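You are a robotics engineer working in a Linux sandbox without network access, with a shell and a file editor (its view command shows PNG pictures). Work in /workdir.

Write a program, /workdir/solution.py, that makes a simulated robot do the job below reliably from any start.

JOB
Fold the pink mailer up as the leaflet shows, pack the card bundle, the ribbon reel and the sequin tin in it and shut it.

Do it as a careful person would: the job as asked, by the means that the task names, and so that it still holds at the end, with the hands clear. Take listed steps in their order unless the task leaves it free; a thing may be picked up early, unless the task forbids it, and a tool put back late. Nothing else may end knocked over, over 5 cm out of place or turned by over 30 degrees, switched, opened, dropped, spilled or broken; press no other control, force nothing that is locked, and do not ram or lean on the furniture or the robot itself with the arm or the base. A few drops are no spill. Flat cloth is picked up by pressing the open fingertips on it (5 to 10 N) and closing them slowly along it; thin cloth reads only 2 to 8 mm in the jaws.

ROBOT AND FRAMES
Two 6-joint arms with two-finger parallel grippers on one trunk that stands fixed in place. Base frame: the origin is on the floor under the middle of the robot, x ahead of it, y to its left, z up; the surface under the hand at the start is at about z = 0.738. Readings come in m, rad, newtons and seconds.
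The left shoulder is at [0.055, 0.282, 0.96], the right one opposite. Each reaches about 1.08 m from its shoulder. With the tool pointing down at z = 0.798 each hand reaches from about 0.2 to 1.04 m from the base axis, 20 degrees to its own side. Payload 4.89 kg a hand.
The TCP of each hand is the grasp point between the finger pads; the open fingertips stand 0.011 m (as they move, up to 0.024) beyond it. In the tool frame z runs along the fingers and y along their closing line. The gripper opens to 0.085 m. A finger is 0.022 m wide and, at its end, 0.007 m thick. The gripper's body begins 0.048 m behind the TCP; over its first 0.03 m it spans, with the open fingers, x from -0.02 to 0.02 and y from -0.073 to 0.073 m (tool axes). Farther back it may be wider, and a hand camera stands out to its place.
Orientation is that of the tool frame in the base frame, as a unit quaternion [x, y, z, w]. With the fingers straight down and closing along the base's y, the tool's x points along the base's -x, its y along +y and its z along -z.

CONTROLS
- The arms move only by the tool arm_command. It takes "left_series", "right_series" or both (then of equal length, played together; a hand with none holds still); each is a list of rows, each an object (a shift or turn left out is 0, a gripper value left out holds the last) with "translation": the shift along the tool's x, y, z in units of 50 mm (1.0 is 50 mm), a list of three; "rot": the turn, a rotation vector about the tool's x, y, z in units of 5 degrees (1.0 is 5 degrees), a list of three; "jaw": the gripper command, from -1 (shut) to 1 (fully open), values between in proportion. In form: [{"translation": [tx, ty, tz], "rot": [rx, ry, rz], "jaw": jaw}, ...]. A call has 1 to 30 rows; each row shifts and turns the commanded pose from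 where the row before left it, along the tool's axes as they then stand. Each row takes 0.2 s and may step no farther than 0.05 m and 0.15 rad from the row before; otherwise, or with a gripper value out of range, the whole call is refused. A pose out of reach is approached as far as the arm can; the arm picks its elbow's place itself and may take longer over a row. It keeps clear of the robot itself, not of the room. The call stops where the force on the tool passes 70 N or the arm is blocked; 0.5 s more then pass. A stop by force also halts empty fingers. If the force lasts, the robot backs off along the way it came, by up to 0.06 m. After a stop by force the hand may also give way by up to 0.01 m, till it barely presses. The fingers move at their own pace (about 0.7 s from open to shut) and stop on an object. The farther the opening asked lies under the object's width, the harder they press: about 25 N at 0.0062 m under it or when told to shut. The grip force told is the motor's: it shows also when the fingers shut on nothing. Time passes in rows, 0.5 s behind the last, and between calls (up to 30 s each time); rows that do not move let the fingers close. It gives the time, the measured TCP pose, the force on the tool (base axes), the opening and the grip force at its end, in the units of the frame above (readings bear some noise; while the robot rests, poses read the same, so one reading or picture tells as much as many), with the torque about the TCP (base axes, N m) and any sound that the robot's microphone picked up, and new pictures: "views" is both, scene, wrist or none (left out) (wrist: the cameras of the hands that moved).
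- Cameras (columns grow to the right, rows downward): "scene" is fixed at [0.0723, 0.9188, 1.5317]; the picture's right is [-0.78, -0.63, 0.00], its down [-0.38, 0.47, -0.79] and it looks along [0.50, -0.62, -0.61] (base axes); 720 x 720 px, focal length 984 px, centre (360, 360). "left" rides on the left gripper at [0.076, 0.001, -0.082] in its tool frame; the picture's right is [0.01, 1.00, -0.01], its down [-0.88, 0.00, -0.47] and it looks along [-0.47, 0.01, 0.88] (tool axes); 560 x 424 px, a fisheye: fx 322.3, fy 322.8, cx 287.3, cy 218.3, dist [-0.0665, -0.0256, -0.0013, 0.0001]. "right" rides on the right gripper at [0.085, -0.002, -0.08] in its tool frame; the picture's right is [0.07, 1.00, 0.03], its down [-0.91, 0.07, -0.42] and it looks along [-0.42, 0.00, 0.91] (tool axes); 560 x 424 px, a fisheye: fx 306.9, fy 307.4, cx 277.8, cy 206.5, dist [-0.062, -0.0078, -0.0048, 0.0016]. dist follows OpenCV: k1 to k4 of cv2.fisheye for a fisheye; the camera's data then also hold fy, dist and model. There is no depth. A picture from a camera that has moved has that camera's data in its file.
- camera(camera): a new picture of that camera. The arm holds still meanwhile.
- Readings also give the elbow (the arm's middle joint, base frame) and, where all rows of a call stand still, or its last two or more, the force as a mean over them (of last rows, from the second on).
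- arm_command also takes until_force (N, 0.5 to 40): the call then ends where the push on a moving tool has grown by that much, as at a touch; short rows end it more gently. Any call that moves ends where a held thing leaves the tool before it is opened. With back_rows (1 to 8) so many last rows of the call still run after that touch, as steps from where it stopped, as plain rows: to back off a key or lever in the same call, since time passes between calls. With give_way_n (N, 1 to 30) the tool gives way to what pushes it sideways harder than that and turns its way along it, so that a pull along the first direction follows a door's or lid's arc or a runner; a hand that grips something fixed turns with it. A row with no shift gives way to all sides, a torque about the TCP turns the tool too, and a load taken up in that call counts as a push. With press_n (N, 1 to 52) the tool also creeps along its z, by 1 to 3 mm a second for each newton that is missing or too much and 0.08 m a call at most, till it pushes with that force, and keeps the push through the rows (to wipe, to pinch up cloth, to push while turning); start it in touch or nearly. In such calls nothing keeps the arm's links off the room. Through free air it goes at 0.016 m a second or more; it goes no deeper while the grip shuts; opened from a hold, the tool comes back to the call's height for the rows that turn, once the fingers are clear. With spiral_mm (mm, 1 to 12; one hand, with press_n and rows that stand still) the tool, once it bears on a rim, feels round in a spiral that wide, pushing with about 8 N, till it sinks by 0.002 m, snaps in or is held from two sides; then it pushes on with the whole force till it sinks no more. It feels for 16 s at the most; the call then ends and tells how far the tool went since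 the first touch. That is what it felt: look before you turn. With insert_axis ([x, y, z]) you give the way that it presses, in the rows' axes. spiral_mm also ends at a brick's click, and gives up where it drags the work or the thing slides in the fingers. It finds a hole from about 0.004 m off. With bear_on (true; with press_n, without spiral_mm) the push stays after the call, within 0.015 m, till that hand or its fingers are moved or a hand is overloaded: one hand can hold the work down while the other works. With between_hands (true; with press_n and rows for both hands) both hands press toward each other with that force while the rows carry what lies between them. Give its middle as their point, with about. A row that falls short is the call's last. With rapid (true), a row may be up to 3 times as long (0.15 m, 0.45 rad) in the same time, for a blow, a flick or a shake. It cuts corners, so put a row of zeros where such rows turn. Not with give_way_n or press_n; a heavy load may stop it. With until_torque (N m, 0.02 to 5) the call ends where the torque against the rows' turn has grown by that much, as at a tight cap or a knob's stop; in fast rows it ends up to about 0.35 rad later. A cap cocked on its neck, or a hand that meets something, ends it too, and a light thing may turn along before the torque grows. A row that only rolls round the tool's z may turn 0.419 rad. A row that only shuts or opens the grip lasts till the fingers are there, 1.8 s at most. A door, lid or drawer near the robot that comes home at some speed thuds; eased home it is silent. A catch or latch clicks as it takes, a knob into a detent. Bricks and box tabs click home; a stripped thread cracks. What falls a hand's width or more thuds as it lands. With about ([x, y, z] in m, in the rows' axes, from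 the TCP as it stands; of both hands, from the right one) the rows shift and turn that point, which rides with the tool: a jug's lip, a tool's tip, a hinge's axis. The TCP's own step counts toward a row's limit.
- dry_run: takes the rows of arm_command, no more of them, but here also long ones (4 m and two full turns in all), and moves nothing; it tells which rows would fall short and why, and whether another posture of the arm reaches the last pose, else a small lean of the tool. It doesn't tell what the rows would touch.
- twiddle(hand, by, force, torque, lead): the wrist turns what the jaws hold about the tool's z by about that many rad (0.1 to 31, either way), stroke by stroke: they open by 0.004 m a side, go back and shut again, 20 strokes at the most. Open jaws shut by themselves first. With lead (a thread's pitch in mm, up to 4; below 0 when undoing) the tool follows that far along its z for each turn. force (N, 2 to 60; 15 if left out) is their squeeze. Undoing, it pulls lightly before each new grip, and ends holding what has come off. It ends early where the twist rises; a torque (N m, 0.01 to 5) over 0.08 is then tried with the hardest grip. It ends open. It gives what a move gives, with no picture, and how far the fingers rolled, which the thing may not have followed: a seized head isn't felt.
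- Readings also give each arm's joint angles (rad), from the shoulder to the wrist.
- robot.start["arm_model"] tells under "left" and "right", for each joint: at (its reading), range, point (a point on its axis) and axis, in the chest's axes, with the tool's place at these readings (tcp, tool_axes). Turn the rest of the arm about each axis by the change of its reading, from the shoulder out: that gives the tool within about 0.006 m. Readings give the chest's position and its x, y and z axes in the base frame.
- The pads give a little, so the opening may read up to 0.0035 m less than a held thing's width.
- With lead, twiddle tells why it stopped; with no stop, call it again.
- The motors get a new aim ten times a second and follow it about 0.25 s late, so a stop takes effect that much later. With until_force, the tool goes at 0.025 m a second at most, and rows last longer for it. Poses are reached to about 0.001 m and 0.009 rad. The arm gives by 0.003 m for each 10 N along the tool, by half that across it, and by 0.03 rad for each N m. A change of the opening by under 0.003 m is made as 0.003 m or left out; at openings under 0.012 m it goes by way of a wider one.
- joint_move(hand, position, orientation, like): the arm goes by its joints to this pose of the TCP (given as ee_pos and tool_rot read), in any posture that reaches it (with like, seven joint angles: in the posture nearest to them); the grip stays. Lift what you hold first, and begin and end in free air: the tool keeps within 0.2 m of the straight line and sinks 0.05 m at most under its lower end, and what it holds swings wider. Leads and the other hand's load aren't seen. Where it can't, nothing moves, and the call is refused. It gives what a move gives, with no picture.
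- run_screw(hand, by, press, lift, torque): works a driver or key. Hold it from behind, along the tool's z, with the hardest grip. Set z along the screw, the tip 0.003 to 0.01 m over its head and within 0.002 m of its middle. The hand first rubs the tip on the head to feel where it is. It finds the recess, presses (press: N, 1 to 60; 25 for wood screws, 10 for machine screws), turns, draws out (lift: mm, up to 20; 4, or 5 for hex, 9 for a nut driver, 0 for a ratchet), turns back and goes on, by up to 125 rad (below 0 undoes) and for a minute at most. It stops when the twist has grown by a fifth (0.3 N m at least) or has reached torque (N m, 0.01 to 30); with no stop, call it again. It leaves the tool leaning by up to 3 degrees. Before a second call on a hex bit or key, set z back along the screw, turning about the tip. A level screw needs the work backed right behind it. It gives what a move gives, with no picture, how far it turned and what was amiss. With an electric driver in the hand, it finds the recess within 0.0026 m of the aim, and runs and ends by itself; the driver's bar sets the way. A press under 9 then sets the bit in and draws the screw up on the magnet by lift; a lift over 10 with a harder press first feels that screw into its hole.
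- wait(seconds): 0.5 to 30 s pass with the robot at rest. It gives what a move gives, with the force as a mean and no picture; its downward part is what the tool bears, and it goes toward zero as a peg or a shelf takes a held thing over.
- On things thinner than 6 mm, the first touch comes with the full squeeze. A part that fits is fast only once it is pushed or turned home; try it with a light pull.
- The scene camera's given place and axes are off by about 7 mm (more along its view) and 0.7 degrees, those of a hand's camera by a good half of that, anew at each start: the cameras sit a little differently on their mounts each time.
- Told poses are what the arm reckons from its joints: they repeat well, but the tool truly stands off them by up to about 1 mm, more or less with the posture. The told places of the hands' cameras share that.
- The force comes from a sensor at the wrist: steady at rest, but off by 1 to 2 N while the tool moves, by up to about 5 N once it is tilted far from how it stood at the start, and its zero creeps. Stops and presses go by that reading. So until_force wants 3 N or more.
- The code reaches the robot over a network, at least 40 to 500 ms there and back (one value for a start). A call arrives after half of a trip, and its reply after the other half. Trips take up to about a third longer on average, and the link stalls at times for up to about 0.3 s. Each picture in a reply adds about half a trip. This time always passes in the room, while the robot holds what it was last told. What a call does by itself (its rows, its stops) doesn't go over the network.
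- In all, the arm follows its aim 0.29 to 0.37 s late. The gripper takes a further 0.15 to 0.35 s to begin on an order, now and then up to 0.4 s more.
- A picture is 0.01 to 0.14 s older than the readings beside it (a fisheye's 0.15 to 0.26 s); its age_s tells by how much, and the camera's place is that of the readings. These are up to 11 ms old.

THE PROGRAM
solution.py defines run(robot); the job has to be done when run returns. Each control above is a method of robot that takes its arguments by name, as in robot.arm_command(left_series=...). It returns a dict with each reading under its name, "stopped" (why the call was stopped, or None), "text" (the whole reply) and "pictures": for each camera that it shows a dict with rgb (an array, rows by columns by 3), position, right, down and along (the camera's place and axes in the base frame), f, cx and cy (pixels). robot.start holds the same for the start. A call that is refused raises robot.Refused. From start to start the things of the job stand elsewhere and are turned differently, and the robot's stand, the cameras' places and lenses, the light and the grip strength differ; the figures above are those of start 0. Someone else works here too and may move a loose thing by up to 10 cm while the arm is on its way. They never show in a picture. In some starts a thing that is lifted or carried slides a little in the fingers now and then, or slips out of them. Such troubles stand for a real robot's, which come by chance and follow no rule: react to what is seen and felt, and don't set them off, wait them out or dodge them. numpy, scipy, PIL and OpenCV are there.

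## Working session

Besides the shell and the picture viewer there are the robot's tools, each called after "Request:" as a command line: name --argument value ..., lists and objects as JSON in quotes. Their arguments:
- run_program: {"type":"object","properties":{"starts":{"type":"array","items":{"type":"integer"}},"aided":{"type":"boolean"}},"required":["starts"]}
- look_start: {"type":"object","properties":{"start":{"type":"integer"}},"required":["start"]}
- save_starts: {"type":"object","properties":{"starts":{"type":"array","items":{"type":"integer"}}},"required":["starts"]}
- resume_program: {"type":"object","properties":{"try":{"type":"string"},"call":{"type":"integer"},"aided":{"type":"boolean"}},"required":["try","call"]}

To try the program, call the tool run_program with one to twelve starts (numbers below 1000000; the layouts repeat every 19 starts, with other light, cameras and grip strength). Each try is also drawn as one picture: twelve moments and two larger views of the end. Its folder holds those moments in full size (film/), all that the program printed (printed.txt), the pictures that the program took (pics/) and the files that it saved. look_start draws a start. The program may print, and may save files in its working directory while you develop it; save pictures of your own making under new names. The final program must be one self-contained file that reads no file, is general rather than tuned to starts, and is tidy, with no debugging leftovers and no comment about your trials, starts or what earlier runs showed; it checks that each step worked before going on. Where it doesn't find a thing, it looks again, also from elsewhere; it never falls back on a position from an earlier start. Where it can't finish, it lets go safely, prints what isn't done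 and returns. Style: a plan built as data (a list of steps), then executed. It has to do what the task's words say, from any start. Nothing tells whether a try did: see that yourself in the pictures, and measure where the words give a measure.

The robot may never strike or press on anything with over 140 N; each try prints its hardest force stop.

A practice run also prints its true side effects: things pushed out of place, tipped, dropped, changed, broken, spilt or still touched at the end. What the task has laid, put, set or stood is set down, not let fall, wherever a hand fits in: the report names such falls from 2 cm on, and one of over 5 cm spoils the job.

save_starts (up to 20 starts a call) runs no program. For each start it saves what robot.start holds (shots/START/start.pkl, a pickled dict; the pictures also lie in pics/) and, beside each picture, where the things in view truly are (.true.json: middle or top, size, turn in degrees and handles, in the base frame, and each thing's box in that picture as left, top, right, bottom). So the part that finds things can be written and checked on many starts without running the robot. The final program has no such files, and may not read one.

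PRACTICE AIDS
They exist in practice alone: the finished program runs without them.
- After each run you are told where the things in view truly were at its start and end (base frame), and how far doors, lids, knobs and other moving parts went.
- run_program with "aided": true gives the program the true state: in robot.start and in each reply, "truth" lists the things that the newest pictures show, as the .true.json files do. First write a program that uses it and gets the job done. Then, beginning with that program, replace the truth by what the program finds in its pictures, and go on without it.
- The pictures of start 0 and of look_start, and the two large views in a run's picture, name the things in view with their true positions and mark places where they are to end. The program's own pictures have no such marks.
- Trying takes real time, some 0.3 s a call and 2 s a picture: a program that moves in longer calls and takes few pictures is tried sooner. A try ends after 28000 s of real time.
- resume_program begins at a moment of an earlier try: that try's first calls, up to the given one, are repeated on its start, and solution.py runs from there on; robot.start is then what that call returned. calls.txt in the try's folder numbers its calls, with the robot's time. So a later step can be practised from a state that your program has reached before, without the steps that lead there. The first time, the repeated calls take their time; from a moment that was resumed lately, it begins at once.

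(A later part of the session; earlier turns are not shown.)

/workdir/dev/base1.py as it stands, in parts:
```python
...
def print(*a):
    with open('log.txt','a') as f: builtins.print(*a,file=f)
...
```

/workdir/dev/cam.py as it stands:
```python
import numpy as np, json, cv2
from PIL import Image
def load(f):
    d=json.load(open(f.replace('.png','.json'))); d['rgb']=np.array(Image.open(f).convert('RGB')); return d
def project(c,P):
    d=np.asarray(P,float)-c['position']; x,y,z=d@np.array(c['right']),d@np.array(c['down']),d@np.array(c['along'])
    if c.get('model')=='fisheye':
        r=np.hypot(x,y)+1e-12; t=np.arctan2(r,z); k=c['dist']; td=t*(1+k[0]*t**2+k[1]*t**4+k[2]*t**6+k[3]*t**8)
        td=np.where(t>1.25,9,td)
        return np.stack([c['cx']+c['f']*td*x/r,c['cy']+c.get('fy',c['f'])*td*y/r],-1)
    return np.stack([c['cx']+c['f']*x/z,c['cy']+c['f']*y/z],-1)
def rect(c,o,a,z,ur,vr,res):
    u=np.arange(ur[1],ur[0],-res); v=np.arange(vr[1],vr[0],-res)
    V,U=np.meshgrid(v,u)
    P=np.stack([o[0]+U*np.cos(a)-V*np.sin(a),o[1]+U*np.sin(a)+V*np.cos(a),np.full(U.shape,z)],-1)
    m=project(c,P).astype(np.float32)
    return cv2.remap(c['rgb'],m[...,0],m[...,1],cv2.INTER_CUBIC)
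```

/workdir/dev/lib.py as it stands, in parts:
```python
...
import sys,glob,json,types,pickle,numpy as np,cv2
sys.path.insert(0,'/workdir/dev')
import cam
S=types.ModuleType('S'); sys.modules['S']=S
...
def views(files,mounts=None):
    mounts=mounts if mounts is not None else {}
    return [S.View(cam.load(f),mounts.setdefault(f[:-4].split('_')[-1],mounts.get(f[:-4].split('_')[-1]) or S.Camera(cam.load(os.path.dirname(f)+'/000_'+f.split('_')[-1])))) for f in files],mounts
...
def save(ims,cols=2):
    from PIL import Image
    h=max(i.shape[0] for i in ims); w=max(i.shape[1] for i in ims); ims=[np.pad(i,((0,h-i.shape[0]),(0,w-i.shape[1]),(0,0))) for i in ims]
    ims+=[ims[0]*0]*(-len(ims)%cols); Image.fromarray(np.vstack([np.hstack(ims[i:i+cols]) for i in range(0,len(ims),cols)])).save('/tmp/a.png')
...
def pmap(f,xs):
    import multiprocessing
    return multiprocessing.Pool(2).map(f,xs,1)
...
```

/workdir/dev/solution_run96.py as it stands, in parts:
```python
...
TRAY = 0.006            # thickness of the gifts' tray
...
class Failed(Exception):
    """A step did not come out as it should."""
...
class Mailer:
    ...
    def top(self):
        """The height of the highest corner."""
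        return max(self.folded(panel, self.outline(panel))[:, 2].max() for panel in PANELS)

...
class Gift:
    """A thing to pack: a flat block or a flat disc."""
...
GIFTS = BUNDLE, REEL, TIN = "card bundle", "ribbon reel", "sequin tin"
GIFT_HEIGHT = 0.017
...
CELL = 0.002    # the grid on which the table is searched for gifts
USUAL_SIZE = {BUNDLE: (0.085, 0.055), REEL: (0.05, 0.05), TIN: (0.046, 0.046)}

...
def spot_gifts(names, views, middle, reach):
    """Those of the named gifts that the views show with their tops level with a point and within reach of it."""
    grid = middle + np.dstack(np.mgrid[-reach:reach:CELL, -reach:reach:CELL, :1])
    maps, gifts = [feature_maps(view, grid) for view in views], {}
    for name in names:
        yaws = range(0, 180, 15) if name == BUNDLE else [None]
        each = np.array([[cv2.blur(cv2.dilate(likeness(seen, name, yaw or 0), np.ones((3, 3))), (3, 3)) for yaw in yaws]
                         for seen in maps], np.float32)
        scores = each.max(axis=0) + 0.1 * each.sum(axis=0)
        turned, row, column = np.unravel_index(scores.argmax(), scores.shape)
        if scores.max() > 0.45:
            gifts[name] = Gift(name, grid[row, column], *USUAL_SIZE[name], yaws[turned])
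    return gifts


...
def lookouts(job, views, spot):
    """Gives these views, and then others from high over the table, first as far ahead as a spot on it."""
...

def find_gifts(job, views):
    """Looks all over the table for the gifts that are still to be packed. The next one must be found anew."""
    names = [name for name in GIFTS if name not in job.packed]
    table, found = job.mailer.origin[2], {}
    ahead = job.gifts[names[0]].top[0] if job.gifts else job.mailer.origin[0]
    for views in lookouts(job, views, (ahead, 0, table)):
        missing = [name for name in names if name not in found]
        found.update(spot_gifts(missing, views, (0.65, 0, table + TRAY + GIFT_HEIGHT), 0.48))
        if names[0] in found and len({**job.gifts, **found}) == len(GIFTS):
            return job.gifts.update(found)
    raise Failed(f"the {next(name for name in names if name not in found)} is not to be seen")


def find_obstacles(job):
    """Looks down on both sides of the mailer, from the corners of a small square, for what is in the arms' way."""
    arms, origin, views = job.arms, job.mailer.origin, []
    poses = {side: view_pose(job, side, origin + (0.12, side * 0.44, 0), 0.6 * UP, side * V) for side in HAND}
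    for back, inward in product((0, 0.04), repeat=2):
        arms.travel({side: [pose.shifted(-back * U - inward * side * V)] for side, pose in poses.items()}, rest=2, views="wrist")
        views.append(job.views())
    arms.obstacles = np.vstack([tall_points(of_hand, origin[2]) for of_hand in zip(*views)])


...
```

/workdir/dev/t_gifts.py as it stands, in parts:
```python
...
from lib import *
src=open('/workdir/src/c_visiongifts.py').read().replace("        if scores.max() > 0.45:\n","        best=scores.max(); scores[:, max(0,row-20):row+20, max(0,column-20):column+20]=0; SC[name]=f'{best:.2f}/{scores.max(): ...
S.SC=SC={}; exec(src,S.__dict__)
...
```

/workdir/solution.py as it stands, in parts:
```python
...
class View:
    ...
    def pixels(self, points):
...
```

```bash
cd /workdir && grep -n "class Gift" -B2 -A12 src/*.py; grep -n "class Job" -B2 -A24 src/*.py; grep -n "def let_go" -A32 src/d_moves.py; grep -n "def withdraw" -B22 -A22 src/d_moves.py | head -90
```

```text
src/b_mailer.py-157-
src/b_mailer.py-158-@dataclass
src/b_mailer.py:159:class Gift:
src/b_mailer.py-160-    """A thing to pack: a flat block or a flat disc."""
src/b_mailer.py-161-    name: str
src/b_mailer.py-162-    top: np.ndarray         # the middle of its upper face
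src/b_mailer.py-163-    length: float
src/b_mailer.py-164-    width: float
src/b_mailer.py-165-    yaw: Optional[float]    # of its length; None for a disc
src/b_mailer.py-166-
src/b_mailer.py-167-    def distances(self, points):
src/b_mailer.py-168-        """How far these points of the base frame are from it."""
src/b_mailer.py-169-        offsets = (points - self.top) @ turn(UP, self.yaw or 0)
src/b_mailer.py-170-        if self.yaw is None:
src/b_mailer.py-171-            beyond = [np.hypot(offsets[:, 0], offsets[:, 1]) - self.width / 2]
src/d_moves.py-4-
src/d_moves.py-5-@dataclass
src/d_moves.py:6:class Job:
src/d_moves.py-7-    """What the steps share."""
src/d_moves.py-8-    arms: Arms
src/d_moves.py-9-    cameras: dict                                # {name: Camera}
src/d_moves.py-10-    mailer: Optional[Mailer] = None
src/d_moves.py-11-    gifts: dict = field(default_factory=dict)    # {name: Gift}
src/d_moves.py-12-    packed: set = field(default_factory=set)     # the names of those in the mailer
src/d_moves.py-13-    gift_side: int = RIGHT                       # of the mailer, as they first lie
src/d_moves.py-14-    lost: bool = False                           # whether the last look failed to make out the mailer
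src/d_moves.py-15-
src/d_moves.py-16-    @property
src/d_moves.py-17-    def near(self):
src/d_moves.py-18-        """The side whose arm stands nearer to the mailer."""
src/d_moves.py-19-        return min(HAND, key=lambda side: np.linalg.norm(self.arms.base[side] - self.mailer.origin))
src/d_moves.py-20-
src/d_moves.py-21-    def views(self):
src/d_moves.py-22-        """The pictures that came with the last reply."""
src/d_moves.py-23-        return [View(picture, self.cameras[name]) for name, picture in sorted(self.arms.reply["pictures"].items())]
src/d_moves.py-24-
src/d_moves.py-25-
src/d_moves.py-26-def view_pose(job, side, target, offset, camera_side):
src/d_moves.py-27-    """A pose within reach that has the hand's camera at about this offset from a target, looking at it."""
src/d_moves.py-28-    upright, home = tool_axes(camera_side), job.arms.homeward(side, target + offset)
src/d_moves.py-29-
src/d_moves.py-30-    def looking(nearer):
78:def let_go(job):
79-    """Sets a held gift down, opens the hands that hold something, and eases both off what they touch."""
80-    arms = job.arms
81-    arms.resync(*HAND)
82-    for side in filter(arms.gripping, HAND):
83-        with suppress(Failed):
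84-            if arms.opening(side) > 0.035 and all(map(job.mailer.rolled, HAND)):
85-                arms.feel(side, UP * (job.mailer.origin[2] - arms.tip(side)[2]), 4, step=0.005)
86-            arms.set_jaws(side, min(OPEN, arms.opening(side) + 0.02))
87-    with suppress(Failed):
88-        arms.travel({side: [aim.backed(0.03)] for side, aim in arms.aim.items()}, step=0.01)
89-
90-
91-def pinch(job, side, pose, what):
92-    """Shuts a hand at this pose on one layer of card."""
93-    job.arms.move({side: [pose.opened(0)]}, rest=5)
94-    if not 0.0005 < job.arms.opening(side) < 0.006:
95-        raise Failed(f"{what} is not in the jaws")
96-
97-
98-def survey_poses(job, side):
99-    """Views of the blank from near and far, with the camera on different sides of the hand."""
100-    mailer, out = job.mailer, outward(job, side)
101-    ahead, middle = np.cross(out, side * UP), mailer.world(U * 0.06)
102-    return [view_pose(job, side, middle, 0.2 * out - 0.1 * ahead + 0.44 * UP, -ahead - out),
103-            view_pose(job, side, mailer.origin + 0.07 * out, 0.11 * out - 0.06 * ahead + 0.23 * UP, 0.3 * out - ahead),
104-            view_pose(job, side, mailer.world(U * 0.17), 0.16 * out - 0.1 * ahead + 0.26 * UP, out - ahead),
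105-            standby(job, side)]
106-
107-
108-def lookouts(job, views, spot):
109-    """Gives these views, and then others from high over the table, first as far ahead as a spot on it."""
110-    yield views
44-    """Where a hand waits: to its own side of the mailer, with its camera on it."""
45-    out = outward(job, side)
46-    return view_pose(job, side, job.mailer.origin + UP * 0.05, 0.29 * (out + UP), out)
47-
48-
49-def room(job, side, poses):
50-    """How much a hand has to spare at these poses, of its reach and of its gap to the obstacles and the gifts."""
51-    balls, radii = job.arms.swept(side, poses)
52-    return min(job.arms.slack(side, poses), job.arms.clearance(side, poses),
53-               *((gift.distances(balls) - radii).min() for gift in job.gifts.values()))
54-
55-
56-def approach(job, goals, height=0.1):
57-    """Brings hands down to {side: pose} from this height over it, if from there the mailer is still in its place."""
58-    job.arms.travel({side: [job.arms.within_reach(side, pose.shifted(UP * height))] for side, pose in goals.items()},
59-                    rest=1, views="both")
60-    if has_moved(job.mailer, job.views()):
61-        raise Failed("the mailer has been moved")
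62-    if job.arms.travel({side: [pose] for side, pose in goals.items()}, until_force=15):
63-        raise Failed("a hand came down on something")
64-
65-
66:def withdraw(job):
67-    """Draws both hands back along their fingers and on to standby, where they take pictures."""
68-    arms, level = job.arms, job.mailer.origin[2] + job.mailer.top + 0.025
69-    for hindered in range(3):
70-        clear = {side: aim.backed(np.clip(level - arms.tip(side)[2], 0, 0.1)).shifted(UP * 0.03 * hindered)
71-                 for side, aim in arms.aim.items()}
72-        with suppress(Failed):
73-            return arms.travel({side: [arms.within_reach(side, clear[side]), standby(job, side)] for side in HAND},
74-                               rest=2, views="both")
75-    raise Failed("the hands cannot get clear")
76-
77-
78-def let_go(job):
79-    """Sets a held gift down, opens the hands that hold something, and eases both off what they touch."""
80-    arms = job.arms
81-    arms.resync(*HAND)
82-    for side in filter(arms.gripping, HAND):
83-        with suppress(Failed):
84-            if arms.opening(side) > 0.035 and all(map(job.mailer.rolled, HAND)):
85-                arms.feel(side, UP * (job.mailer.origin[2] - arms.tip(side)[2]), 4, step=0.005)
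86-            arms.set_jaws(side, min(OPEN, arms.opening(side) + 0.02))
87-    with suppress(Failed):
88-        arms.travel({side: [aim.backed(0.03)] for side, aim in arms.aim.items()}, step=0.01)
```

```bash
cd /workdir && md5sum solution.py && cat > /tmp/t2.py <<'E'
import sys; sys.path.insert(0,'/workdir/dev')
from lib import *
R=pickle.load(open('/tmp/R.pkl','rb')); z=0.738+S.TRAY+S.GIFT_HEIGHT; ims=[]
for d,n,i,t,f,xy,c in R:
    if f<=.3: continue
    c={'L':'left','R':'right','S':'scene'}[c]
    (v,),_=views([f'/workdir/runs/{d}/pics/{i}_{c}.png'])
    p=v.pixels(np.array([*xy,z])); im=cv2.getRectSubPix(v.picture['rgb'],(100,100),tuple(map(float,p))); im=cv2.resize(im,None,fx=1.8,fy=1.8,interpolation=cv2.INTER_CUBIC)
    cv2.putText(im,f"{d[-3:]} {n.split()[1]} {f} {c[0]}",(2,14),0,.45,(255,255,0),1); ims.append(im)
save(ims,7)
E
python3 /tmp/t2.py
```

```text
a22813c7918b4c3df333185bbb69e63c  solution.py
```

View /tmp/a.png

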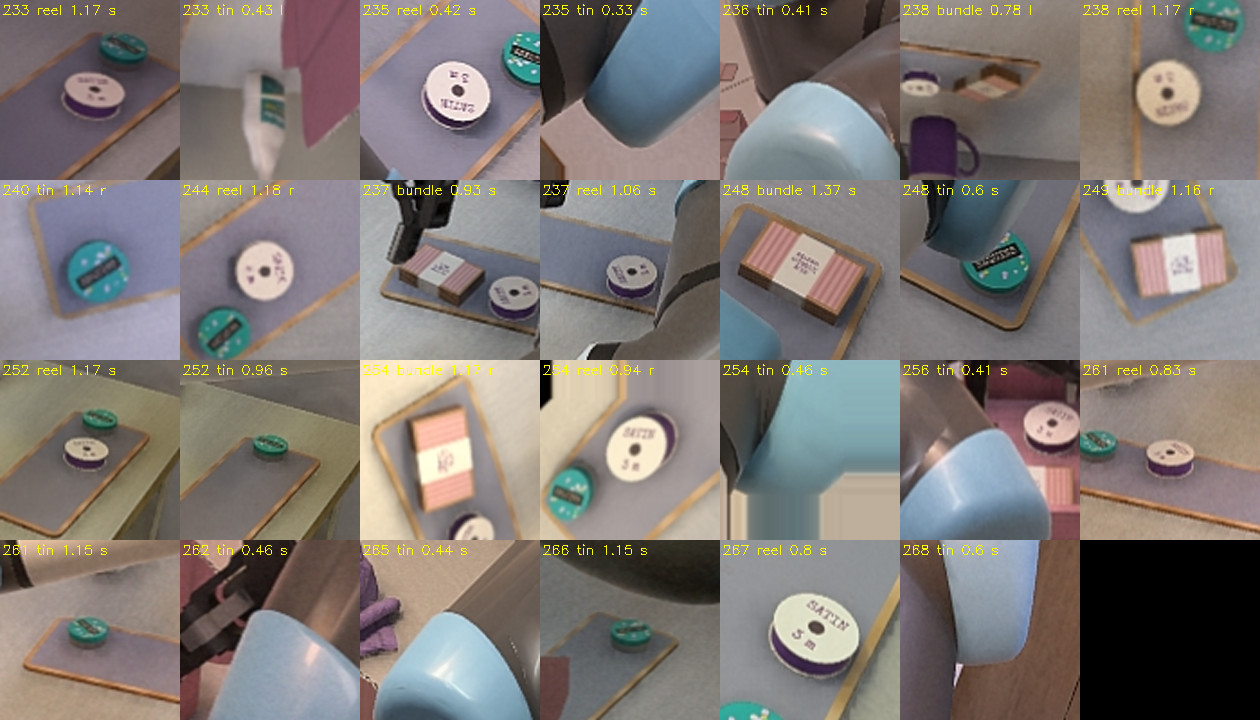

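```bash
cd /workdir && python3 - <<'E'
import re
p='src/d_moves.py'; s=open(p).read()
a=s.index('def find_gifts'); b=s.index('def find_obstacles')
s=s[:a]+'''def find_gifts(job, views):
    """Looks all over the table for the gifts that are still to be packed. At first all are needed, later the next one.

    Other things may look a little like a gift, so a faint likeness counts only if no lookout shows a better one.
    """
    names = [name for name in GIFTS if name not in job.packed]
    needed, ahead = (names[:1], job.gifts[names[0]].top[0]) if job.gifts else (names, job.mailer.origin[0])
    table, sightings = job.mailer.origin[2], []
    for views in lookouts(job, views, (ahead, 0, table)):
        sightings += spot_gifts(names, views, (0.65, 0, table + TRAY + GIFT_HEIGHT), 0.48).values()
        if {gift.name for gift in sightings if gift.likeness > CLEAR_LIKENESS}.issuperset(needed):
            break
    sightings.sort(key=lambda gift: gift.likeness)
    found = {gift.name: gift for gift in sightings if gift.likeness > CLEAR_LIKENESS or gift.name in needed}
    for name in needed:
        if name not in found:
            raise Failed(f"the {name} is not to be seen")
    job.gifts.update(found)


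'''+s[b:]
open(p,'w').write(s)
p='src/b_mailer.py'; s=open(p).read()
s=s.replace("    yaw: Optional[float]    # of its length; None for a disc\n","    yaw: Optional[float]    # of its length; None for a disc\n    likeness: float = 1     # how much what was seen there looks like it\n")
open(p,'w').write(s)
p='src/c_visiongifts.py'; s=open(p).read()
s=s.replace("USUAL_SIZE = {","FAINT_LIKENESS, CLEAR_LIKENESS = 0.45, 0.75\nUSUAL_SIZE = {",1)
s=s.replace("""        if scores.max() > 0.45:
            gifts[name] = Gift(name, grid[row, column], *USUAL_SIZE[name], yaws[turned])""","""        if scores.max() > FAINT_LIKENESS:
            gifts[name] = Gift(name, grid[row, column], *USUAL_SIZE[name], yaws[turned], scores.max())""")
open(p,'w').write(s)
E
python3 dev/build.py final && diff dev/solution_run96.py solution.py; awk 'length>130' solution.py | wc -l; grep -n "find_gifts\|job.gifts = \|gifts.clear" src/*.py
cat > /tmp/t3.py <<'E'
import sys; sys.path.insert(0,'/workdir/dev')
from lib import *
z=0.738+S.TRAY+S.GIFT_HEIGHT
def one(d):
    P=d+'/pics/'
    ids=sorted({f.split('_')[0] for f in os.listdir(P)},key=int)
    has=lambda i:[c for c in ('left','right','scene') if os.path.exists(f'{P}{i}_{c}.png')]
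    fs=[f'{P}000_left.png',f'{P}000_right.png']+[f'{P}{i}_{c}.png' for i in ids[5:9] for c in has(i)]
    g=S.spot_gifts(S.GIFTS,views(fs)[0],(0.65,0,z),.48)
    return d[-3:],[round(float(g[n].likeness),2) if n in g else 0 for n in S.GIFTS]
R=pmap(one,sorted(glob.glob('/workdir/runs/096_*')+glob.glob('/workdir/runs/086_*')))
for k in range(3): print(S.GIFTS[k],sorted(r[1][k] for r in R))
E
time python3 /tmp/t3.py
```

```text
478a479
>     likeness: float = 1     # how much what was seen there looks like it
784a786
> FAINT_LIKENESS, CLEAR_LIKENESS = 0.45, 0.75
837,838c839,840
<         if scores.max() > 0.45:
<             gifts[name] = Gift(name, grid[row, column], *USUAL_SIZE[name], yaws[turned])
---
>         if scores.max() > FAINT_LIKENESS:
>             gifts[name] = Gift(name, grid[row, column], *USUAL_SIZE[name], yaws[turned], scores.max())
1023c1025,1028
<     """Looks all over the table for the gifts that are still to be packed. The next one must be found anew."""
---
>     """Looks all over the table for the gifts that are still to be packed. At first all are needed, later the next one.
> 
>     Other things may look a little like a gift, so a faint likeness counts only if no lookout shows a better one.
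>     """
1025,1026c1030,1031
<     table, found = job.mailer.origin[2], {}
<     ahead = job.gifts[names[0]].top[0] if job.gifts else job.mailer.origin[0]
---
>     needed, ahead = (names[:1], job.gifts[names[0]].top[0]) if job.gifts else (names, job.mailer.origin[0])
>     table, sightings = job.mailer.origin[2], []
1028,1032c1033,1041
<         missing = [name for name in names if name not in found]
<         found.update(spot_gifts(missing, views, (0.65, 0, table + TRAY + GIFT_HEIGHT), 0.48))
<         if names[0] in found and len({**job.gifts, **found}) == len(GIFTS):
<             return job.gifts.update(found)
<     raise Failed(f"the {next(name for name in names if name not in found)} is not to be seen")
---
>         sightings += spot_gifts(names, views, (0.65, 0, table + TRAY + GIFT_HEIGHT), 0.48).values()
>         if {gift.name for gift in sightings if gift.likeness > CLEAR_LIKENESS}.issuperset(needed):
>             break
>     sightings.sort(key=lambda gift: gift.likeness)
>     found = {gift.name: gift for gift in sightings if gift.likeness > CLEAR_LIKENESS or gift.name in needed}
>     for name in needed:
>         if name not in found:
>             raise Failed(f"the {name} is not to be seen")
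>     job.gifts.update(found)
0
src/d_moves.py:128:def find_gifts(job, views):
src/d_moves.py:172:    find_gifts(job, views)
src/f_pack.py:136:        find_gifts(job, job.views())
card bundle [1.24, 1.41, 1.43, 1.45, 1.47, 1.48, 1.49, 1.49, 1.5, 1.51, 1.51, 1.52, 1.56, 1.59, 1.61, 1.61, 1.62, 1.63, 1.71, 1.72, 1.76, 1.77, 1.83, 2.1]
ribbon reel [1.16, 1.17, 1.17, 1.17, 1.17, 1.17, 1.17, 1.18, 1.19, 1.2, 1.22, 1.22, 1.22, 1.22, 1.24, 1.25, 1.25, 1.26, 1.27, 1.28, 1.31, 1.34, 1.4, 1.59]
sequin tin [1.28, 1.29, 1.3, 1.34, 1.38, 1.38, 1.38, 1.45, 1.46, 1.46, 1.47, 1.48, 1.49, 1.5, 1.51, 1.56, 1.57, 1.59, 1.61, 1.63, 1.63, 1.65, 1.88, 1.9]
real	1m56.094s
user	3m27.488s
sys	0m18.702s
```

Request:
run_program --starts '[262,258,267,248]'

```text
start 262: the program ran to its end; ended at 748 s after 231 calls; force stops 1, the hardest at 70 N; side effects: none; picture: runs/097_start262/film.png
truly, at the start (base frame, m): pink mailer middle [0.504, 0.094, 0.739], turned -90.0 degrees; card bundle middle [0.706, -0.159, 0.752], turned -104.0 degrees; pink mailer inside top [0.509, 0.094, 0.74], turned -90.0 degrees; ribbon reel middle [0.586, -0.271, 0.752], turned -3.0 degrees; sequin tin middle [0.614, -0.202, 0.752], turned 159.0 degrees; gift board middle [0.644, -0.21, 0.74], turned -43.0 degrees; pink mailer left back ear middle [0.6, 0.219, 0.739], turned to 0.0 degrees (shut 90.0, open 0.0); pink mailer right inner wall middle [0.503, -0.117, 0.739], turned to 0.0 degrees (shut 90.0, open 0.0); pink mailer left lid wing middle [0.697, 0.209, 0.739], turned to 0.0 degrees (shut 90.0, open 0.0); pink mailer left outer wall middle [0.505, 0.23, 0.739], turned to 0.0 degrees (shut 90.0, open 0.0); pink mailer left wall top middle [0.506, 0.268, 0.739],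 turned to 0.0 degrees (shut 90.0, open 0.0); pink mailer left inner wall middle [0.506, 0.306, 0.739], turned to 0.0 degrees (shut 90.0, open 0.0); pink mailer right wall top middle [0.503, -0.08, 0.739], turned to 0.0 degrees (shut 90.0, open 0.0); pink mailer back wall middle [0.601, 0.093, 0.739], turned to -0.0 degrees (shut 90.0, open 0.0); pink mailer lid middle [0.696, 0.093, 0.739], turned to 0.0 degrees (shut 90.0, open 0.0); mug middle [0.589, -0.513, 0.785], turned 166.0 degrees
truly, at the end (base frame, m): pink mailer right wall top middle [0.514, 0.004, 0.808], turned to 92.5 degrees (shut 90.0, open 0.0); pink mailer left wall top middle [0.51, 0.2, 0.808], turned to 93.8 degrees (shut 90.0, open 0.0); pink mailer right lid wing middle [0.515, 0.015, 0.78], turned to 97.4 degrees (shut 90.0, open 0.0); pink mailer right outer wall middle [0.514, 0.0, 0.774], turned to 89.6 degrees (shut 90.0, open 0.0); pink mailer right inner wall middle [0.514, 0.008, 0.774], turned to 86.9 degrees (shut 90.0, open 0.0); pink mailer left lid wing middle [0.512, 0.189, 0.78], turned to 96.3 degrees (shut 90.0, open 0.0); pink mailer left outer wall middle [0.51, 0.204, 0.774], turned to 89.6 degrees (shut 90.0, open 0.0); pink mailer left inner wall middle [0.51, 0.196, 0.773], turned to 85.6 degrees (shut 90.0, open 0.0); pink mailer lid middle [0.513, 0.102, 0.806], turned to 91.2 degrees (shut 90.0, open 0.0); pink mailer front wall middle [0.45, 0.101, 0.773], turned to 89.3 degrees (shut 90.0, open 0.0); pink mailer back wall middle [0.574, 0.103, 0.773], turned to 91.0 degrees (shut 90.0, open 0.0); gift board middle [0.644, -0.21, 0.74], turned -43.0 degrees
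truly, parts that move: pink mailer left back ear turns from 90 (shut) to 0 (open) degrees: 0 at the start, -0.1 to 152.9 on the way, 89.5 at the end; pink mailer right inner wall turns from 90 (shut) to 0 (open) degrees: 0 at the start, 0 to 104.3 on the way, 86.9 at the end; pink mailer left lid wing turns from 90 (shut) to 0 (open) degrees: 0 at the start, -0.8 to 163.3 on the way, 96.3 at the end; pink mailer left outer wall turns from 90 (shut) to 0 (open) degrees: 0 at the start, 0 to 93.3 on the way, 89.6 at the end; pink mailer left wall top turns from 90 (shut) to 0 (open) degrees: 0 at the start, 0 to 99.4 on the way, 93.8 at the end; pink mailer left inner wall turns from 90 (shut) to 0 (open) degrees: 0 at the start, 0 to 102.1 on the way, 85.6 at the end; pink mailer right wall top turns from 90 (shut) to 0 (open) degrees: 0 at the start, 0 to 98.9 on the way, 92.5 at the end; pink mailer back wall turns from 90 (shut) to 0 (open) degrees: -0 at the start, -0 to 134.2 on the way, 91 at the end
Could not raise the front wall: stopped in row 6 (left hand): the force on the tool passed its limit at 70 N (the readings are from after the stop); the commanded pose is now the measured one
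Could not pack the sequin tin: stopped in row 9 (right hand): the held thing left the tool; the commanded pose is now the measured one
The mailer is folded, packed and shut.

start 258: the program ran to its end; ended at 789 s after 237 calls; force stops 0; side effects: none; picture: runs/097_start258/film.png
truly, at the start (base frame, m): pink mailer middle [0.531, 0.099, 0.748], turned -157.0 degrees; card bundle middle [0.615, -0.301, 0.761], turned 137.0 degrees; pink mailer inside top [0.533, 0.095, 0.75], turned -157.0 degrees; ribbon reel middle [0.518, -0.309, 0.762], turned 140.0 degrees; sequin tin middle [0.455, -0.292, 0.761], turned -78.0 degrees; gift board middle [0.539, -0.309, 0.75], turned -85.0 degrees; pink mailer left outer wall middle [0.661, 0.153, 0.748], turned to 0.0 degrees (shut 90.0, open 0.0); pink mailer left front ear middle [0.613, 0.241, 0.748], turned to -0.0 degrees (shut 90.0, open 0.0); pink mailer left wall top middle [0.697, 0.168, 0.748], turned to 0.0 degrees (shut 90.0, open 0.0); pink mailer front wall middle [0.493, 0.192, 0.748], turned to 0.0 degrees (shut 90.0, open 0.0); pink mailer right lid wing middle [0.497, -0.131, 0.748], turned to 0.0 degrees (shut 90.0, open 0.0); pink mailer left inner wall middle [0.732, 0.183, 0.748], turned to 0.0 degrees (shut 90.0, open 0.0); pink mailer tuck flap middle [0.644, -0.172, 0.748], turned to -0.0 degrees (shut 90.0, open 0.0); pink mailer left back ear middle [0.689, 0.058, 0.748], turned to 0.0 degrees (shut 90.0, open 0.0); pink mailer back wall middle [0.57, 0.006, 0.748], turned to -0.0 degrees (shut 90.0, open 0.0); pink mailer lid middle [0.608, -0.085, 0.748], turned to 0.0 degrees (shut 90.0, open 0.0)
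truly, at the end (base frame, m): pink mailer right wall top middle [0.588, 0.063, 0.819], turned to 92.5 degrees (shut 90.0, open 0.0); pink mailer left wall top middle [0.539, 0.26, 0.819], turned to 93.8 degrees (shut 90.0, open 0.0); pink mailer right lid wing middle [0.586, 0.074, 0.791], turned to 95.7 degrees (shut 90.0, open 0.0); pink mailer right outer wall middle [0.588, 0.06, 0.784], turned to 89.6 degrees (shut 90.0, open 0.0); pink mailer right inner wall middle [0.587, 0.066, 0.784], turned to 86.9 degrees (shut 90.0, open 0.0); pink mailer left lid wing middle [0.543, 0.249, 0.791], turned to 96.4 degrees (shut 90.0, open 0.0); pink mailer left outer wall middle [0.538, 0.263, 0.784], turned to 89.6 degrees (shut 90.0, open 0.0); pink mailer left inner wall middle [0.54, 0.256, 0.784], turned to 85.6 degrees (shut 90.0, open 0.0); pink mailer lid middle [0.564, 0.161, 0.817], turned to 91.1 degrees (shut 90.0, open 0.0); pink mailer front wall middle [0.5, 0.146, 0.784], turned to 89.3 degrees (shut 90.0, open 0.0); pink mailer back wall middle [0.626, 0.177, 0.784], turned to 91.0 degrees (shut 90.0, open 0.0); gift board middle [0.539, -0.309, 0.75], turned -85.0 degrees
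truly, parts that move: pink mailer left outer wall turns from 90 (shut) to 0 (open) degrees: 0 at the start, 0 to 93.8 on the way, 89.6 at the end; pink mailer left front ear turns from 90 (shut) to 0 (open) degrees: -0 at the start, -0 to 151.4 on the way, 89.6 at the end; pink mailer left wall top turns from 90 (shut) to 0 (open) degrees: 0 at the start, 0 to 99.3 on the way, 93.8 at the end; pink mailer front wall turns from 90 (shut) to 0 (open) degrees: 0 at the start, 0 to 133.1 on the way, 89.3 at the end; pink mailer right lid wing turns from 90 (shut) to 0 (open) degrees: 0 at the start, -0.2 to 162.4 on the way, 95.7 at the end; pink mailer left inner wall turns from 90 (shut) to 0 (open) degrees: 0 at the start, 0 to 109.4 on the way, 85.6 at the end; pink mailer tuck flap turns from 90 (shut) to 0 (open) degrees: -0 at the start, -0 to 114.6 on the way, 88.6 at the end; pink mailer left back ear turns from 90 (shut) to 0 (open) degrees: 0 at the start, -2.3 to 155 on the way, 89.6 at the end
The mailer is folded, packed and shut.

start 267: the program ran to its end; ended at 839 s after 239 calls; force stops 0; side effects: ribbon reel was let fall 5 cm into its place; picture: runs/097_start267/film.png
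truly, at the start (base frame, m): pink mailer middle [0.638, 0.175, 0.732], turned -88.0 degrees; card bundle middle [0.943, -0.098, 0.745], turned 109.0 degrees; pink mailer inside top [0.642, 0.175, 0.734], turned -88.0 degrees; ribbon reel middle [0.853, -0.16, 0.745], turned -77.0 degrees; sequin tin middle [0.77, -0.194, 0.746], turned -14.0 degrees; pink mailer left inner wall middle [0.63, 0.368, 0.732], turned to 0.0 degrees (shut 90.0, open 0.0); pink mailer left wall top middle [0.631, 0.334, 0.732], turned to 0.0 degrees (shut 90.0, open 0.0); pink mailer left outer wall middle [0.633, 0.3, 0.732], turned to 0.0 degrees (shut 90.0, open 0.0); pink mailer left back ear middle [0.726, 0.296, 0.732], turned to 0.0 degrees (shut 90.0, open 0.0); pink mailer left front ear middle [0.54, 0.289, 0.732], turned to -0.0 degrees (shut 90.0, open 0.0); pink mailer left lid wing middle [0.821, 0.287, 0.732], turned to 0.0 degrees (shut 90.0, open 0.0); mug middle [0.82, -0.369, 0.777], turned 90.0 degrees; pink mailer back wall middle [0.732, 0.178, 0.732], turned to -0.0 degrees (shut 90.0, open 0.0); pink mailer front wall middle [0.543, 0.171, 0.732], turned to 0.0 degrees (shut 90.0, open 0.0); pink mailer lid middle [0.825, 0.182, 0.732], turned to -0.0 degrees (shut 90.0, open 0.0); pink mailer right outer wall middle [0.643, 0.05, 0.732], turned to 0.0 degrees (shut 90.0, open 0.0)
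truly, at the end (base frame, m): pink mailer right wall top middle [0.648, 0.088, 0.795], turned to 91.6 degrees (shut 90.0, open 0.0); pink mailer left wall top middle [0.641, 0.268, 0.795], turned to 93.0 degrees (shut 90.0, open 0.0); pink mailer right lid wing middle [0.649, 0.098, 0.77], turned to 95.3 degrees (shut 90.0, open 0.0); pink mailer right outer wall middle [0.648, 0.084, 0.764], turned to 89.6 degrees (shut 90.0, open 0.0); pink mailer right inner wall middle [0.648, 0.091, 0.764], turned to 87.7 degrees (shut 90.0, open 0.0); pink mailer left lid wing middle [0.643, 0.257, 0.77], turned to 96.7 degrees (shut 90.0, open 0.0); pink mailer left outer wall middle [0.641, 0.271, 0.764], turned to 89.6 degrees (shut 90.0, open 0.0); pink mailer left inner wall middle [0.642, 0.264, 0.764], turned to 86.4 degrees (shut 90.0, open 0.0); pink mailer lid middle [0.645, 0.178, 0.793], turned to 91.1 degrees (shut 90.0, open 0.0); pink mailer front wall middle [0.581, 0.176, 0.763], turned to 89.3 degrees (shut 90.0, open 0.0); pink mailer back wall middle [0.707, 0.18, 0.764], turned to 91.1 degrees (shut 90.0, open 0.0); gift board middle [0.854, -0.129, 0.734], turned -66.0 degrees
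truly, parts that move: pink mailer left inner wall turns from 90 (shut) to 0 (open) degrees: 0 at the start, 0 to 104.6 on the way, 86.4 at the end; pink mailer left wall top turns from 90 (shut) to 0 (open) degrees: 0 at the start, 0 to 99.4 on the way, 93 at the end; pink mailer left outer wall turns from 90 (shut) to 0 (open) degrees: 0 at the start, 0 to 93.8 on the way, 89.6 at the end; pink mailer left back ear turns from 90 (shut) to 0 (open) degrees: 0 at the start, -0.7 to 155.8 on the way, 89.6 at the end; pink mailer left front ear turns from 90 (shut) to 0 (open) degrees: -0 at the start, -0 to 152.9 on the way, 89.5 at the end; pink mailer left lid wing turns from 90 (shut) to 0 (open) degrees: 0 at the start, -0.6 to 163.9 on the way, 96.7 at the end; pink mailer back wall turns from 90 (shut) to 0 (open) degrees: -0 at the start, -0 to 134.7 on the way, 91.1 at the end; pink mailer front wall turns from 90 (shut) to 0 (open) degrees: 0 at the start, 0 to 132 on the way, 89.3 at the end
Could not pack the ribbon reel: stopped in row 22 (right hand): the held thing left the tool; the commanded pose is now the measured one
Could not pack the sequin tin: the sequin tin did not get down to the mailer's floor
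Could not pack the sequin tin: the sequin tin did not get down to the mailer's floor
The mailer is folded, packed and shut.

start 248: the program ran to its end; ended at 774 s after 233 calls; force stops 0; side effects: none; picture: runs/097_start248/film.png
truly, at the start (base frame, m): pink mailer middle [0.638, 0.174, 0.732], turned -88.0 degrees; card bundle middle [0.943, -0.098, 0.745], turned 109.0 degrees; pink mailer inside top [0.642, 0.175, 0.734], turned -88.0 degrees; ribbon reel middle [0.853, -0.16, 0.745], turned -77.0 degrees; sequin tin middle [0.769, -0.195, 0.746], turned -14.0 degrees; pink mailer left front ear middle [0.54, 0.289, 0.732], turned to -0.0 degrees (shut 90.0, open 0.0); pink mailer right inner wall middle [0.645, -0.019, 0.732], turned to 0.0 degrees (shut 90.0, open 0.0); pink mailer left outer wall middle [0.633, 0.299, 0.732], turned to 0.0 degrees (shut 90.0, open 0.0); pink mailer left wall top middle [0.631, 0.334, 0.732], turned to 0.0 degrees (shut 90.0, open 0.0); pink mailer left inner wall middle [0.63, 0.368, 0.732], turned to 0.0 degrees (shut 90.0, open 0.0); pink mailer front wall middle [0.544, 0.171, 0.732], turned to 0.0 degrees (shut 90.0, open 0.0); pink mailer right wall top middle [0.644, 0.015, 0.732], turned to 0.0 degrees (shut 90.0, open 0.0); pink mailer left back ear middle [0.726, 0.296, 0.732], turned to 0.0 degrees (shut 90.0, open 0.0); mug middle [0.82, -0.369, 0.777], turned 90.0 degrees; pink mailer right front ear middle [0.549, 0.053, 0.732], turned to -0.0 degrees (shut 90.0, open 0.0); pink mailer right outer wall middle [0.643, 0.05, 0.732], turned to 0.0 degrees (shut 90.0, open 0.0)
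truly, at the end (base frame, m): pink mailer middle [0.637, 0.177, 0.732], turned -88.0 degrees; card bundle middle [0.644, 0.144, 0.742], turned 2.0 degrees; pink mailer inside top [0.642, 0.177, 0.734], turned -88.0 degrees; ribbon reel middle [0.67, 0.219, 0.742], turned -80.0 degrees; sequin tin middle [0.731, -0.054, 0.74], turned -131.0 degrees; pink mailer left lid wing middle [0.7, 0.284, 0.857], turned to -0.7 degrees (shut 90.0, open 0.0); pink mailer right lid wing middle [0.706, 0.074, 0.857], turned to 0.0 degrees (shut 90.0, open 0.0); pink mailer tuck flap middle [0.706, 0.179, 0.946], turned to -0.0 degrees (shut 90.0, open 0.0); pink mailer left wall top middle [0.634, 0.267, 0.795], turned to 92.9 degrees (shut 90.0, open 0.0); pink mailer right wall top middle [0.64, 0.087, 0.795], turned to 92.3 degrees (shut 90.0, open 0.0); pink mailer lid middle [0.703, 0.179, 0.857], turned to -1.0 degrees (shut 90.0, open 0.0); pink mailer left outer wall middle [0.634, 0.27, 0.764], turned to 89.6 degrees (shut 90.0, open 0.0); pink mailer right outer wall middle [0.64, 0.083, 0.764], turned to 89.6 degrees (shut 90.0, open 0.0); pink mailer left inner wall middle [0.634, 0.263, 0.764], turned to 86.4 degrees (shut 90.0, open 0.0); pink mailer right inner wall middle [0.64, 0.09, 0.764], turned to 87.0 degrees (shut 90.0, open 0.0); pink mailer front wall middle [0.574, 0.175, 0.763], turned to 89.2 degrees (shut 90.0, open 0.0)
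truly, parts that move: pink mailer left front ear turns from 90 (shut) to 0 (open) degrees: -0 at the start, -0 to 153.7 on the way, 89.5 at the end; pink mailer right inner wall turns from 90 (shut) to 0 (open) degrees: 0 at the start, 0 to 107.3 on the way, 87 at the end; pink mailer left outer wall turns from 90 (shut) to 0 (open) degrees: 0 at the start, 0 to 93.9 on the way, 89.6 at the end; pink mailer left wall top turns from 90 (shut) to 0 (open) degrees: 0 at the start, 0 to 99.4 on the way, 92.9 at the end; pink mailer left inner wall turns from 90 (shut) to 0 (open) degrees: 0 at the start, 0 to 102.3 on the way, 86.4 at the end; pink mailer front wall turns from 90 (shut) to 0 (open) degrees: 0 at the start, 0 to 132 on the way, 89.2 at the end; pink mailer right wall top turns from 90 (shut) to 0 (open) degrees: 0 at the start, 0 to 99.3 on the way, 92.3 at the end; pink mailer left back ear turns from 90 (shut) to 0 (open) degrees: 0 at the start, -1.6 to 156.3 on the way, 89.5 at the end
Could not pack the sequin tin: stopped in row 9 (right hand): the held thing left the tool; the commanded pose is now the measured one
Could not pack the sequin tin: the sequin tin is not where it was seen
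Could not pack the sequin tin: the sequin tin is not where it was seen
Could not pack the sequin tin: the sequin tin is not where it was seen
Could not pack the sequin tin: the sequin tin is not where it was seen
Could not pack the sequin tin: the sequin tin is not where it was seen
Not done: pack the sequin tin; fold the lid's left wing; fold the lid's right wing; fold the tuck flap; shut the lid.
```

```bash
cd /workdir && ls runs/097_start248/pics | grep png | tail -n 70 | tr '\n' ' '; cat > /tmp/t.py <<'E'
import sys; sys.path.insert(0,'/workdir/dev')
from lib import *
d='/workdir/runs/097_start248/pics/'
fs=sorted(glob.glob(d+'*_right.png'))
fs=[f for f in fs if int(f.split('/')[-1][:3])>=197][:12]
ims=[]
for f in fs:
    im=cam.load(f)['rgb'].copy(); cv2.putText(im,f.split('/')[-1],(4,20),0,.7,(255,255,0),2); ims.append(cv2.resize(im,None,fx=.8,fy=.8,interpolation=cv2.INTER_AREA))
save(ims,4)
E
python3 /tmp/t.py
```

```text
213_right.png 213_scene.png 215_right.png 216_right.png 217_right.png 218_right.png 219_right.png 221_left.png 221_right.png 221_scene.png 222_left.png 222_right.png 222_scene.png 223_left.png 223_right.png 223_scene.png 224_left.png 224_right.png 224_scene.png 225_left.png 225_right.png 225_scene.png 227_right.png 228_right.png 229_right.png 230_right.png 231_right.png 233_left.png 233_right.png 233_scene.png 234_left.png 234_right.png 234_scene.png 235_left.png 235_right.png 235_scene.png 236_left.png 236_right.png 236_scene.png 237_left.png 237_right.png 237_scene.png 239_right.png 240_right.png 241_right.png 242_right.png 243_right.png 245_left.png 245_right.png 245_scene.png 246_left.png 246_right.png 246_scene.png 247_left.png 247_right.png 247_scene.png 248_left.png 248_right.png 248_scene.png 249_left.png 249_right.png 249_scene.png 251_right.png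 252_right.png 253_right.png 254_right.png 255_right.png 257_left.png 257_right.png 257_scene.png 
```

View /tmp/a.png

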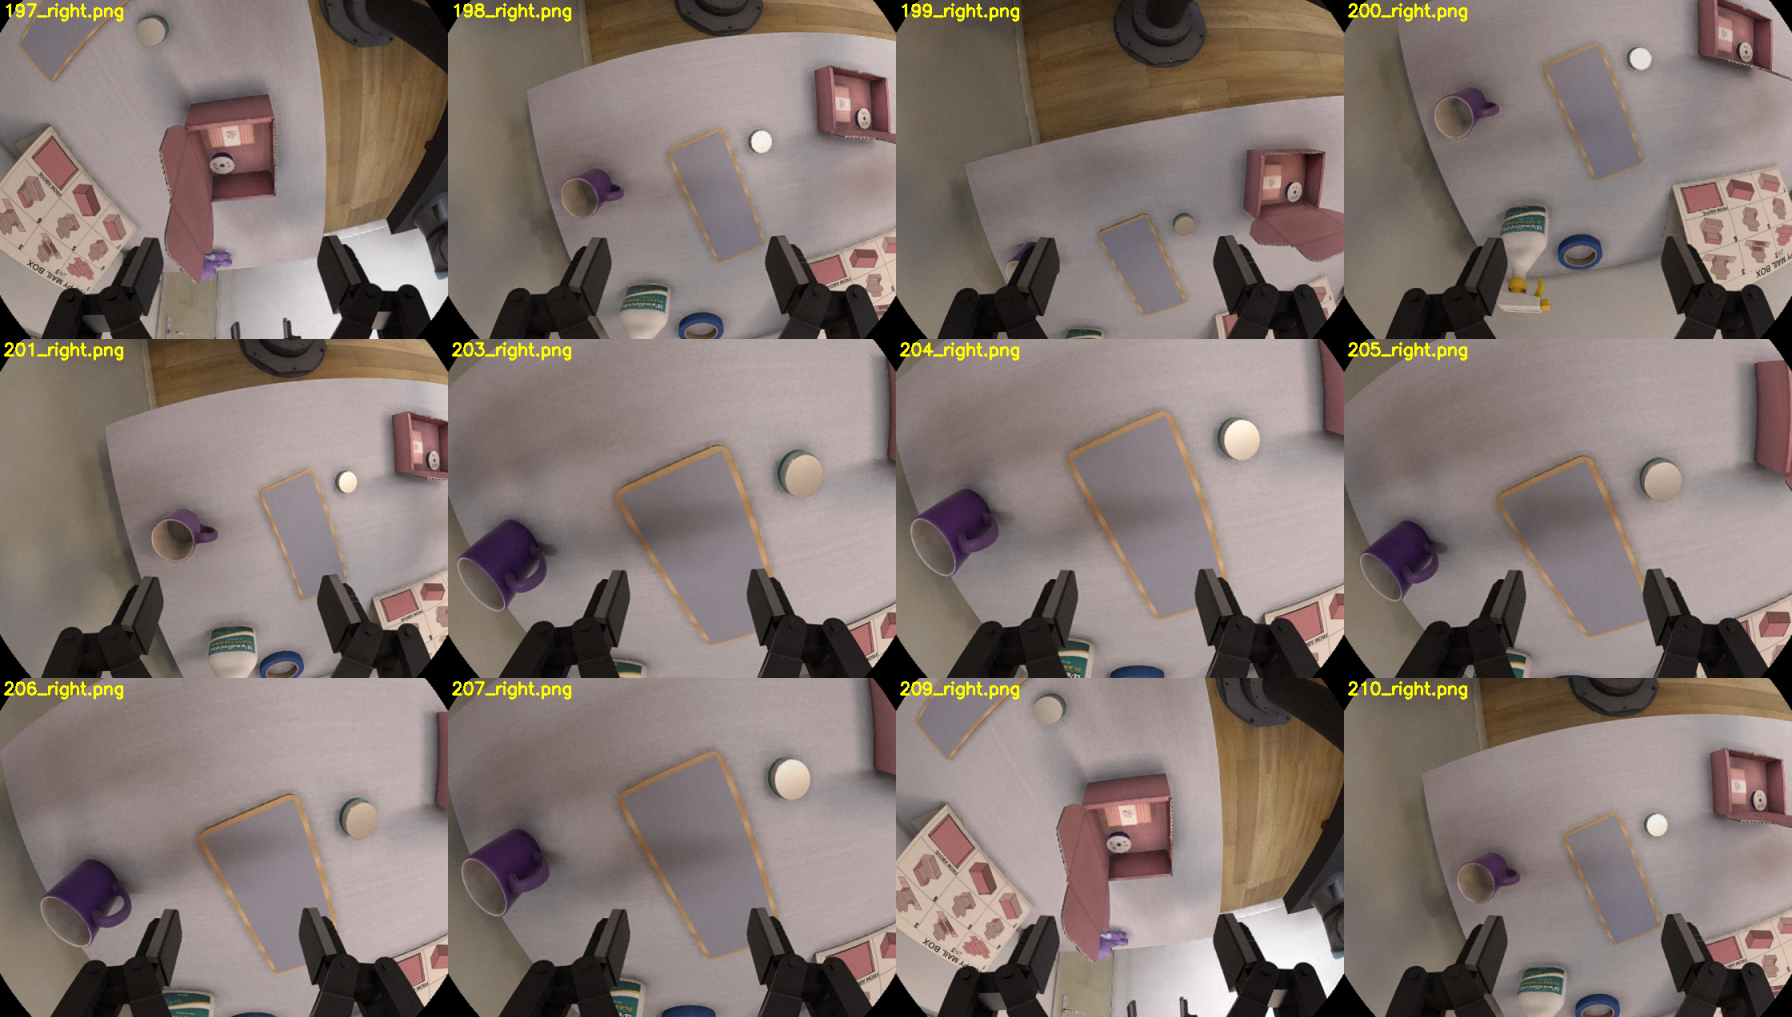

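```bash
cd /workdir && grep -H "Could not pack" runs/*/printed.txt | cut -c1-170 | sed 's/printed.txt:Could not//; s/; the commanded.*//' | uniq -c | tail -50; echo; grep -l "folded, packed and shut" runs/*/printed.txt | wc -l; grep -n "carrying" -B1 -A3 src/a_core.py | head -80
```

```text
      4 runs/052_start39/ pack the card bundle: the hands cannot get clear
      1 runs/052_start41/ pack the sequin tin: stopped in row 7 (right hand): the held thing left the tool
      1 runs/053_start45/ pack the card bundle: stopped in row 7 (right hand): the held thing left the tool
      4 runs/053_start45/ pack the sequin tin: the fingers did not get down beside the sequin tin
      1 runs/053_start48/ pack the ribbon reel: a pose was out of reach
      1 runs/053_start48/ pack the ribbon reel: the mailer has been moved
      2 runs/053_start48/ pack the ribbon reel: the fingers did not get down beside the ribbon reel
      1 runs/059_start58/ pack the card bundle: stopped in row 25 (right hand): the held thing left the tool
      1 runs/062_start90/ pack the card bundle: the fingers did not get down beside the card bundle
      1 runs/062_start93/ pack the ribbon reel: stopped in row 13 (right hand): the held thing left the tool
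      1 runs/062_start93/ pack the sequin tin: stopped in row 14 (right hand): the held thing left the tool
      1 runs/066_start132/ pack the ribbon reel: the ribbon reel is not in the jaws
      1 runs/066_start143/ pack the ribbon reel: the ribbon reel is not in the jaws
      1 runs/070_start157/ pack the ribbon reel: stopped in row 8 (right hand): the held thing left the tool
      1 runs/070_start159/ pack the ribbon reel: the ribbon reel is not in the jaws
      1 runs/071_start200/ pack the ribbon reel: the ribbon reel is not in the jaws
      1 runs/079_start207/ pack the ribbon reel: the ribbon reel is not in the jaws
      1 runs/079_start209/ pack the ribbon reel: the ribbon reel is not in the jaws
      1 runs/081_start212/ pack the ribbon reel: the ribbon reel is not in the jaws
      1 runs/081_start214/ pack the sequin tin: stopped in row 5 (right hand): the held thing left the tool
      1 runs/085_start223/ pack the sequin tin: stopped in row 15 (right hand): the held thing left the tool
      1 runs/085_start224/ pack the sequin tin: the sequin tin is not in the jaws
      1 runs/085_start227/ pack the ribbon reel: the ribbon reel is not in the jaws
      1 runs/086_start242/ pack the ribbon reel: the ribbon reel is not in the jaws
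      1 runs/086_start245/ pack the ribbon reel: stopped in row 19 (right hand): the held thing left the tool
      5 runs/096_start262/ pack the sequin tin: the sequin tin is not where it was seen
      1 runs/097_start248/ pack the sequin tin: stopped in row 9 (right hand): the held thing left the tool
      5 runs/097_start248/ pack the sequin tin: the sequin tin is not where it was seen
      1 runs/097_start262/ pack the sequin tin: stopped in row 9 (right hand): the held thing left the tool
      1 runs/097_start267/ pack the ribbon reel: stopped in row 22 (right hand): the held thing left the tool
      2 runs/097_start267/ pack the sequin tin: the sequin tin did not get down to the mailer's floor

81
239-
240:    def move(self, paths, step=0.045, rest=0, views=None, carrying=False, **options):
241-        """Moves the hands along {side: poses}, by at most step a row, and then rests for some rows.
242-
243-        Gives True if until_force ended the move.
--
266-                return True
267:            if carrying or "left the tool" not in stopped:
268-                raise Failed(stopped)
269-            # Card that only lay against both fingers has come off them: go on.
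270-            done = first + int(re.search(r"row (\d+)", stopped + " row 1").group(1)) - 1
```

```bash
cd /workdir && cat > /tmp/t.py <<'E'
import sys; sys.path.insert(0,'/workdir/dev')
from lib import *
d='/workdir/runs/097_start267/pics/'
fs=sorted(glob.glob(d+'*_right.png'))
print([f.split('/')[-1][:3] for f in fs])
fs=[f for f in fs if int(f.split('/')[-1][:3])>=172][:12]
ims=[]
for f in fs:
    im=cam.load(f)['rgb'].copy(); cv2.putText(im,f.split('/')[-1],(4,20),0,.7,(255,255,0),2); ims.append(cv2.resize(im,None,fx=.75,fy=.75,interpolation=cv2.INTER_AREA))
save(ims,4)
E
python3 /tmp/t.py
```

```text
['000', '001', '003', '004', '005', '007', '009', '010', '012', '013', '014', '015', '037', '038', '044', '054', '055', '071', '072', '073', '088', '089', '090', '100', '101', '111', '136', '137', '153', '154', '155', '156', '157', '158', '160', '165', '170', '172', '177', '179', '180', '181', '182', '184', '189', '195', '197', '202', '208', '210', '215', '220', '221', '228', '229', '236', '240', '247', '248', '249', '262']
```

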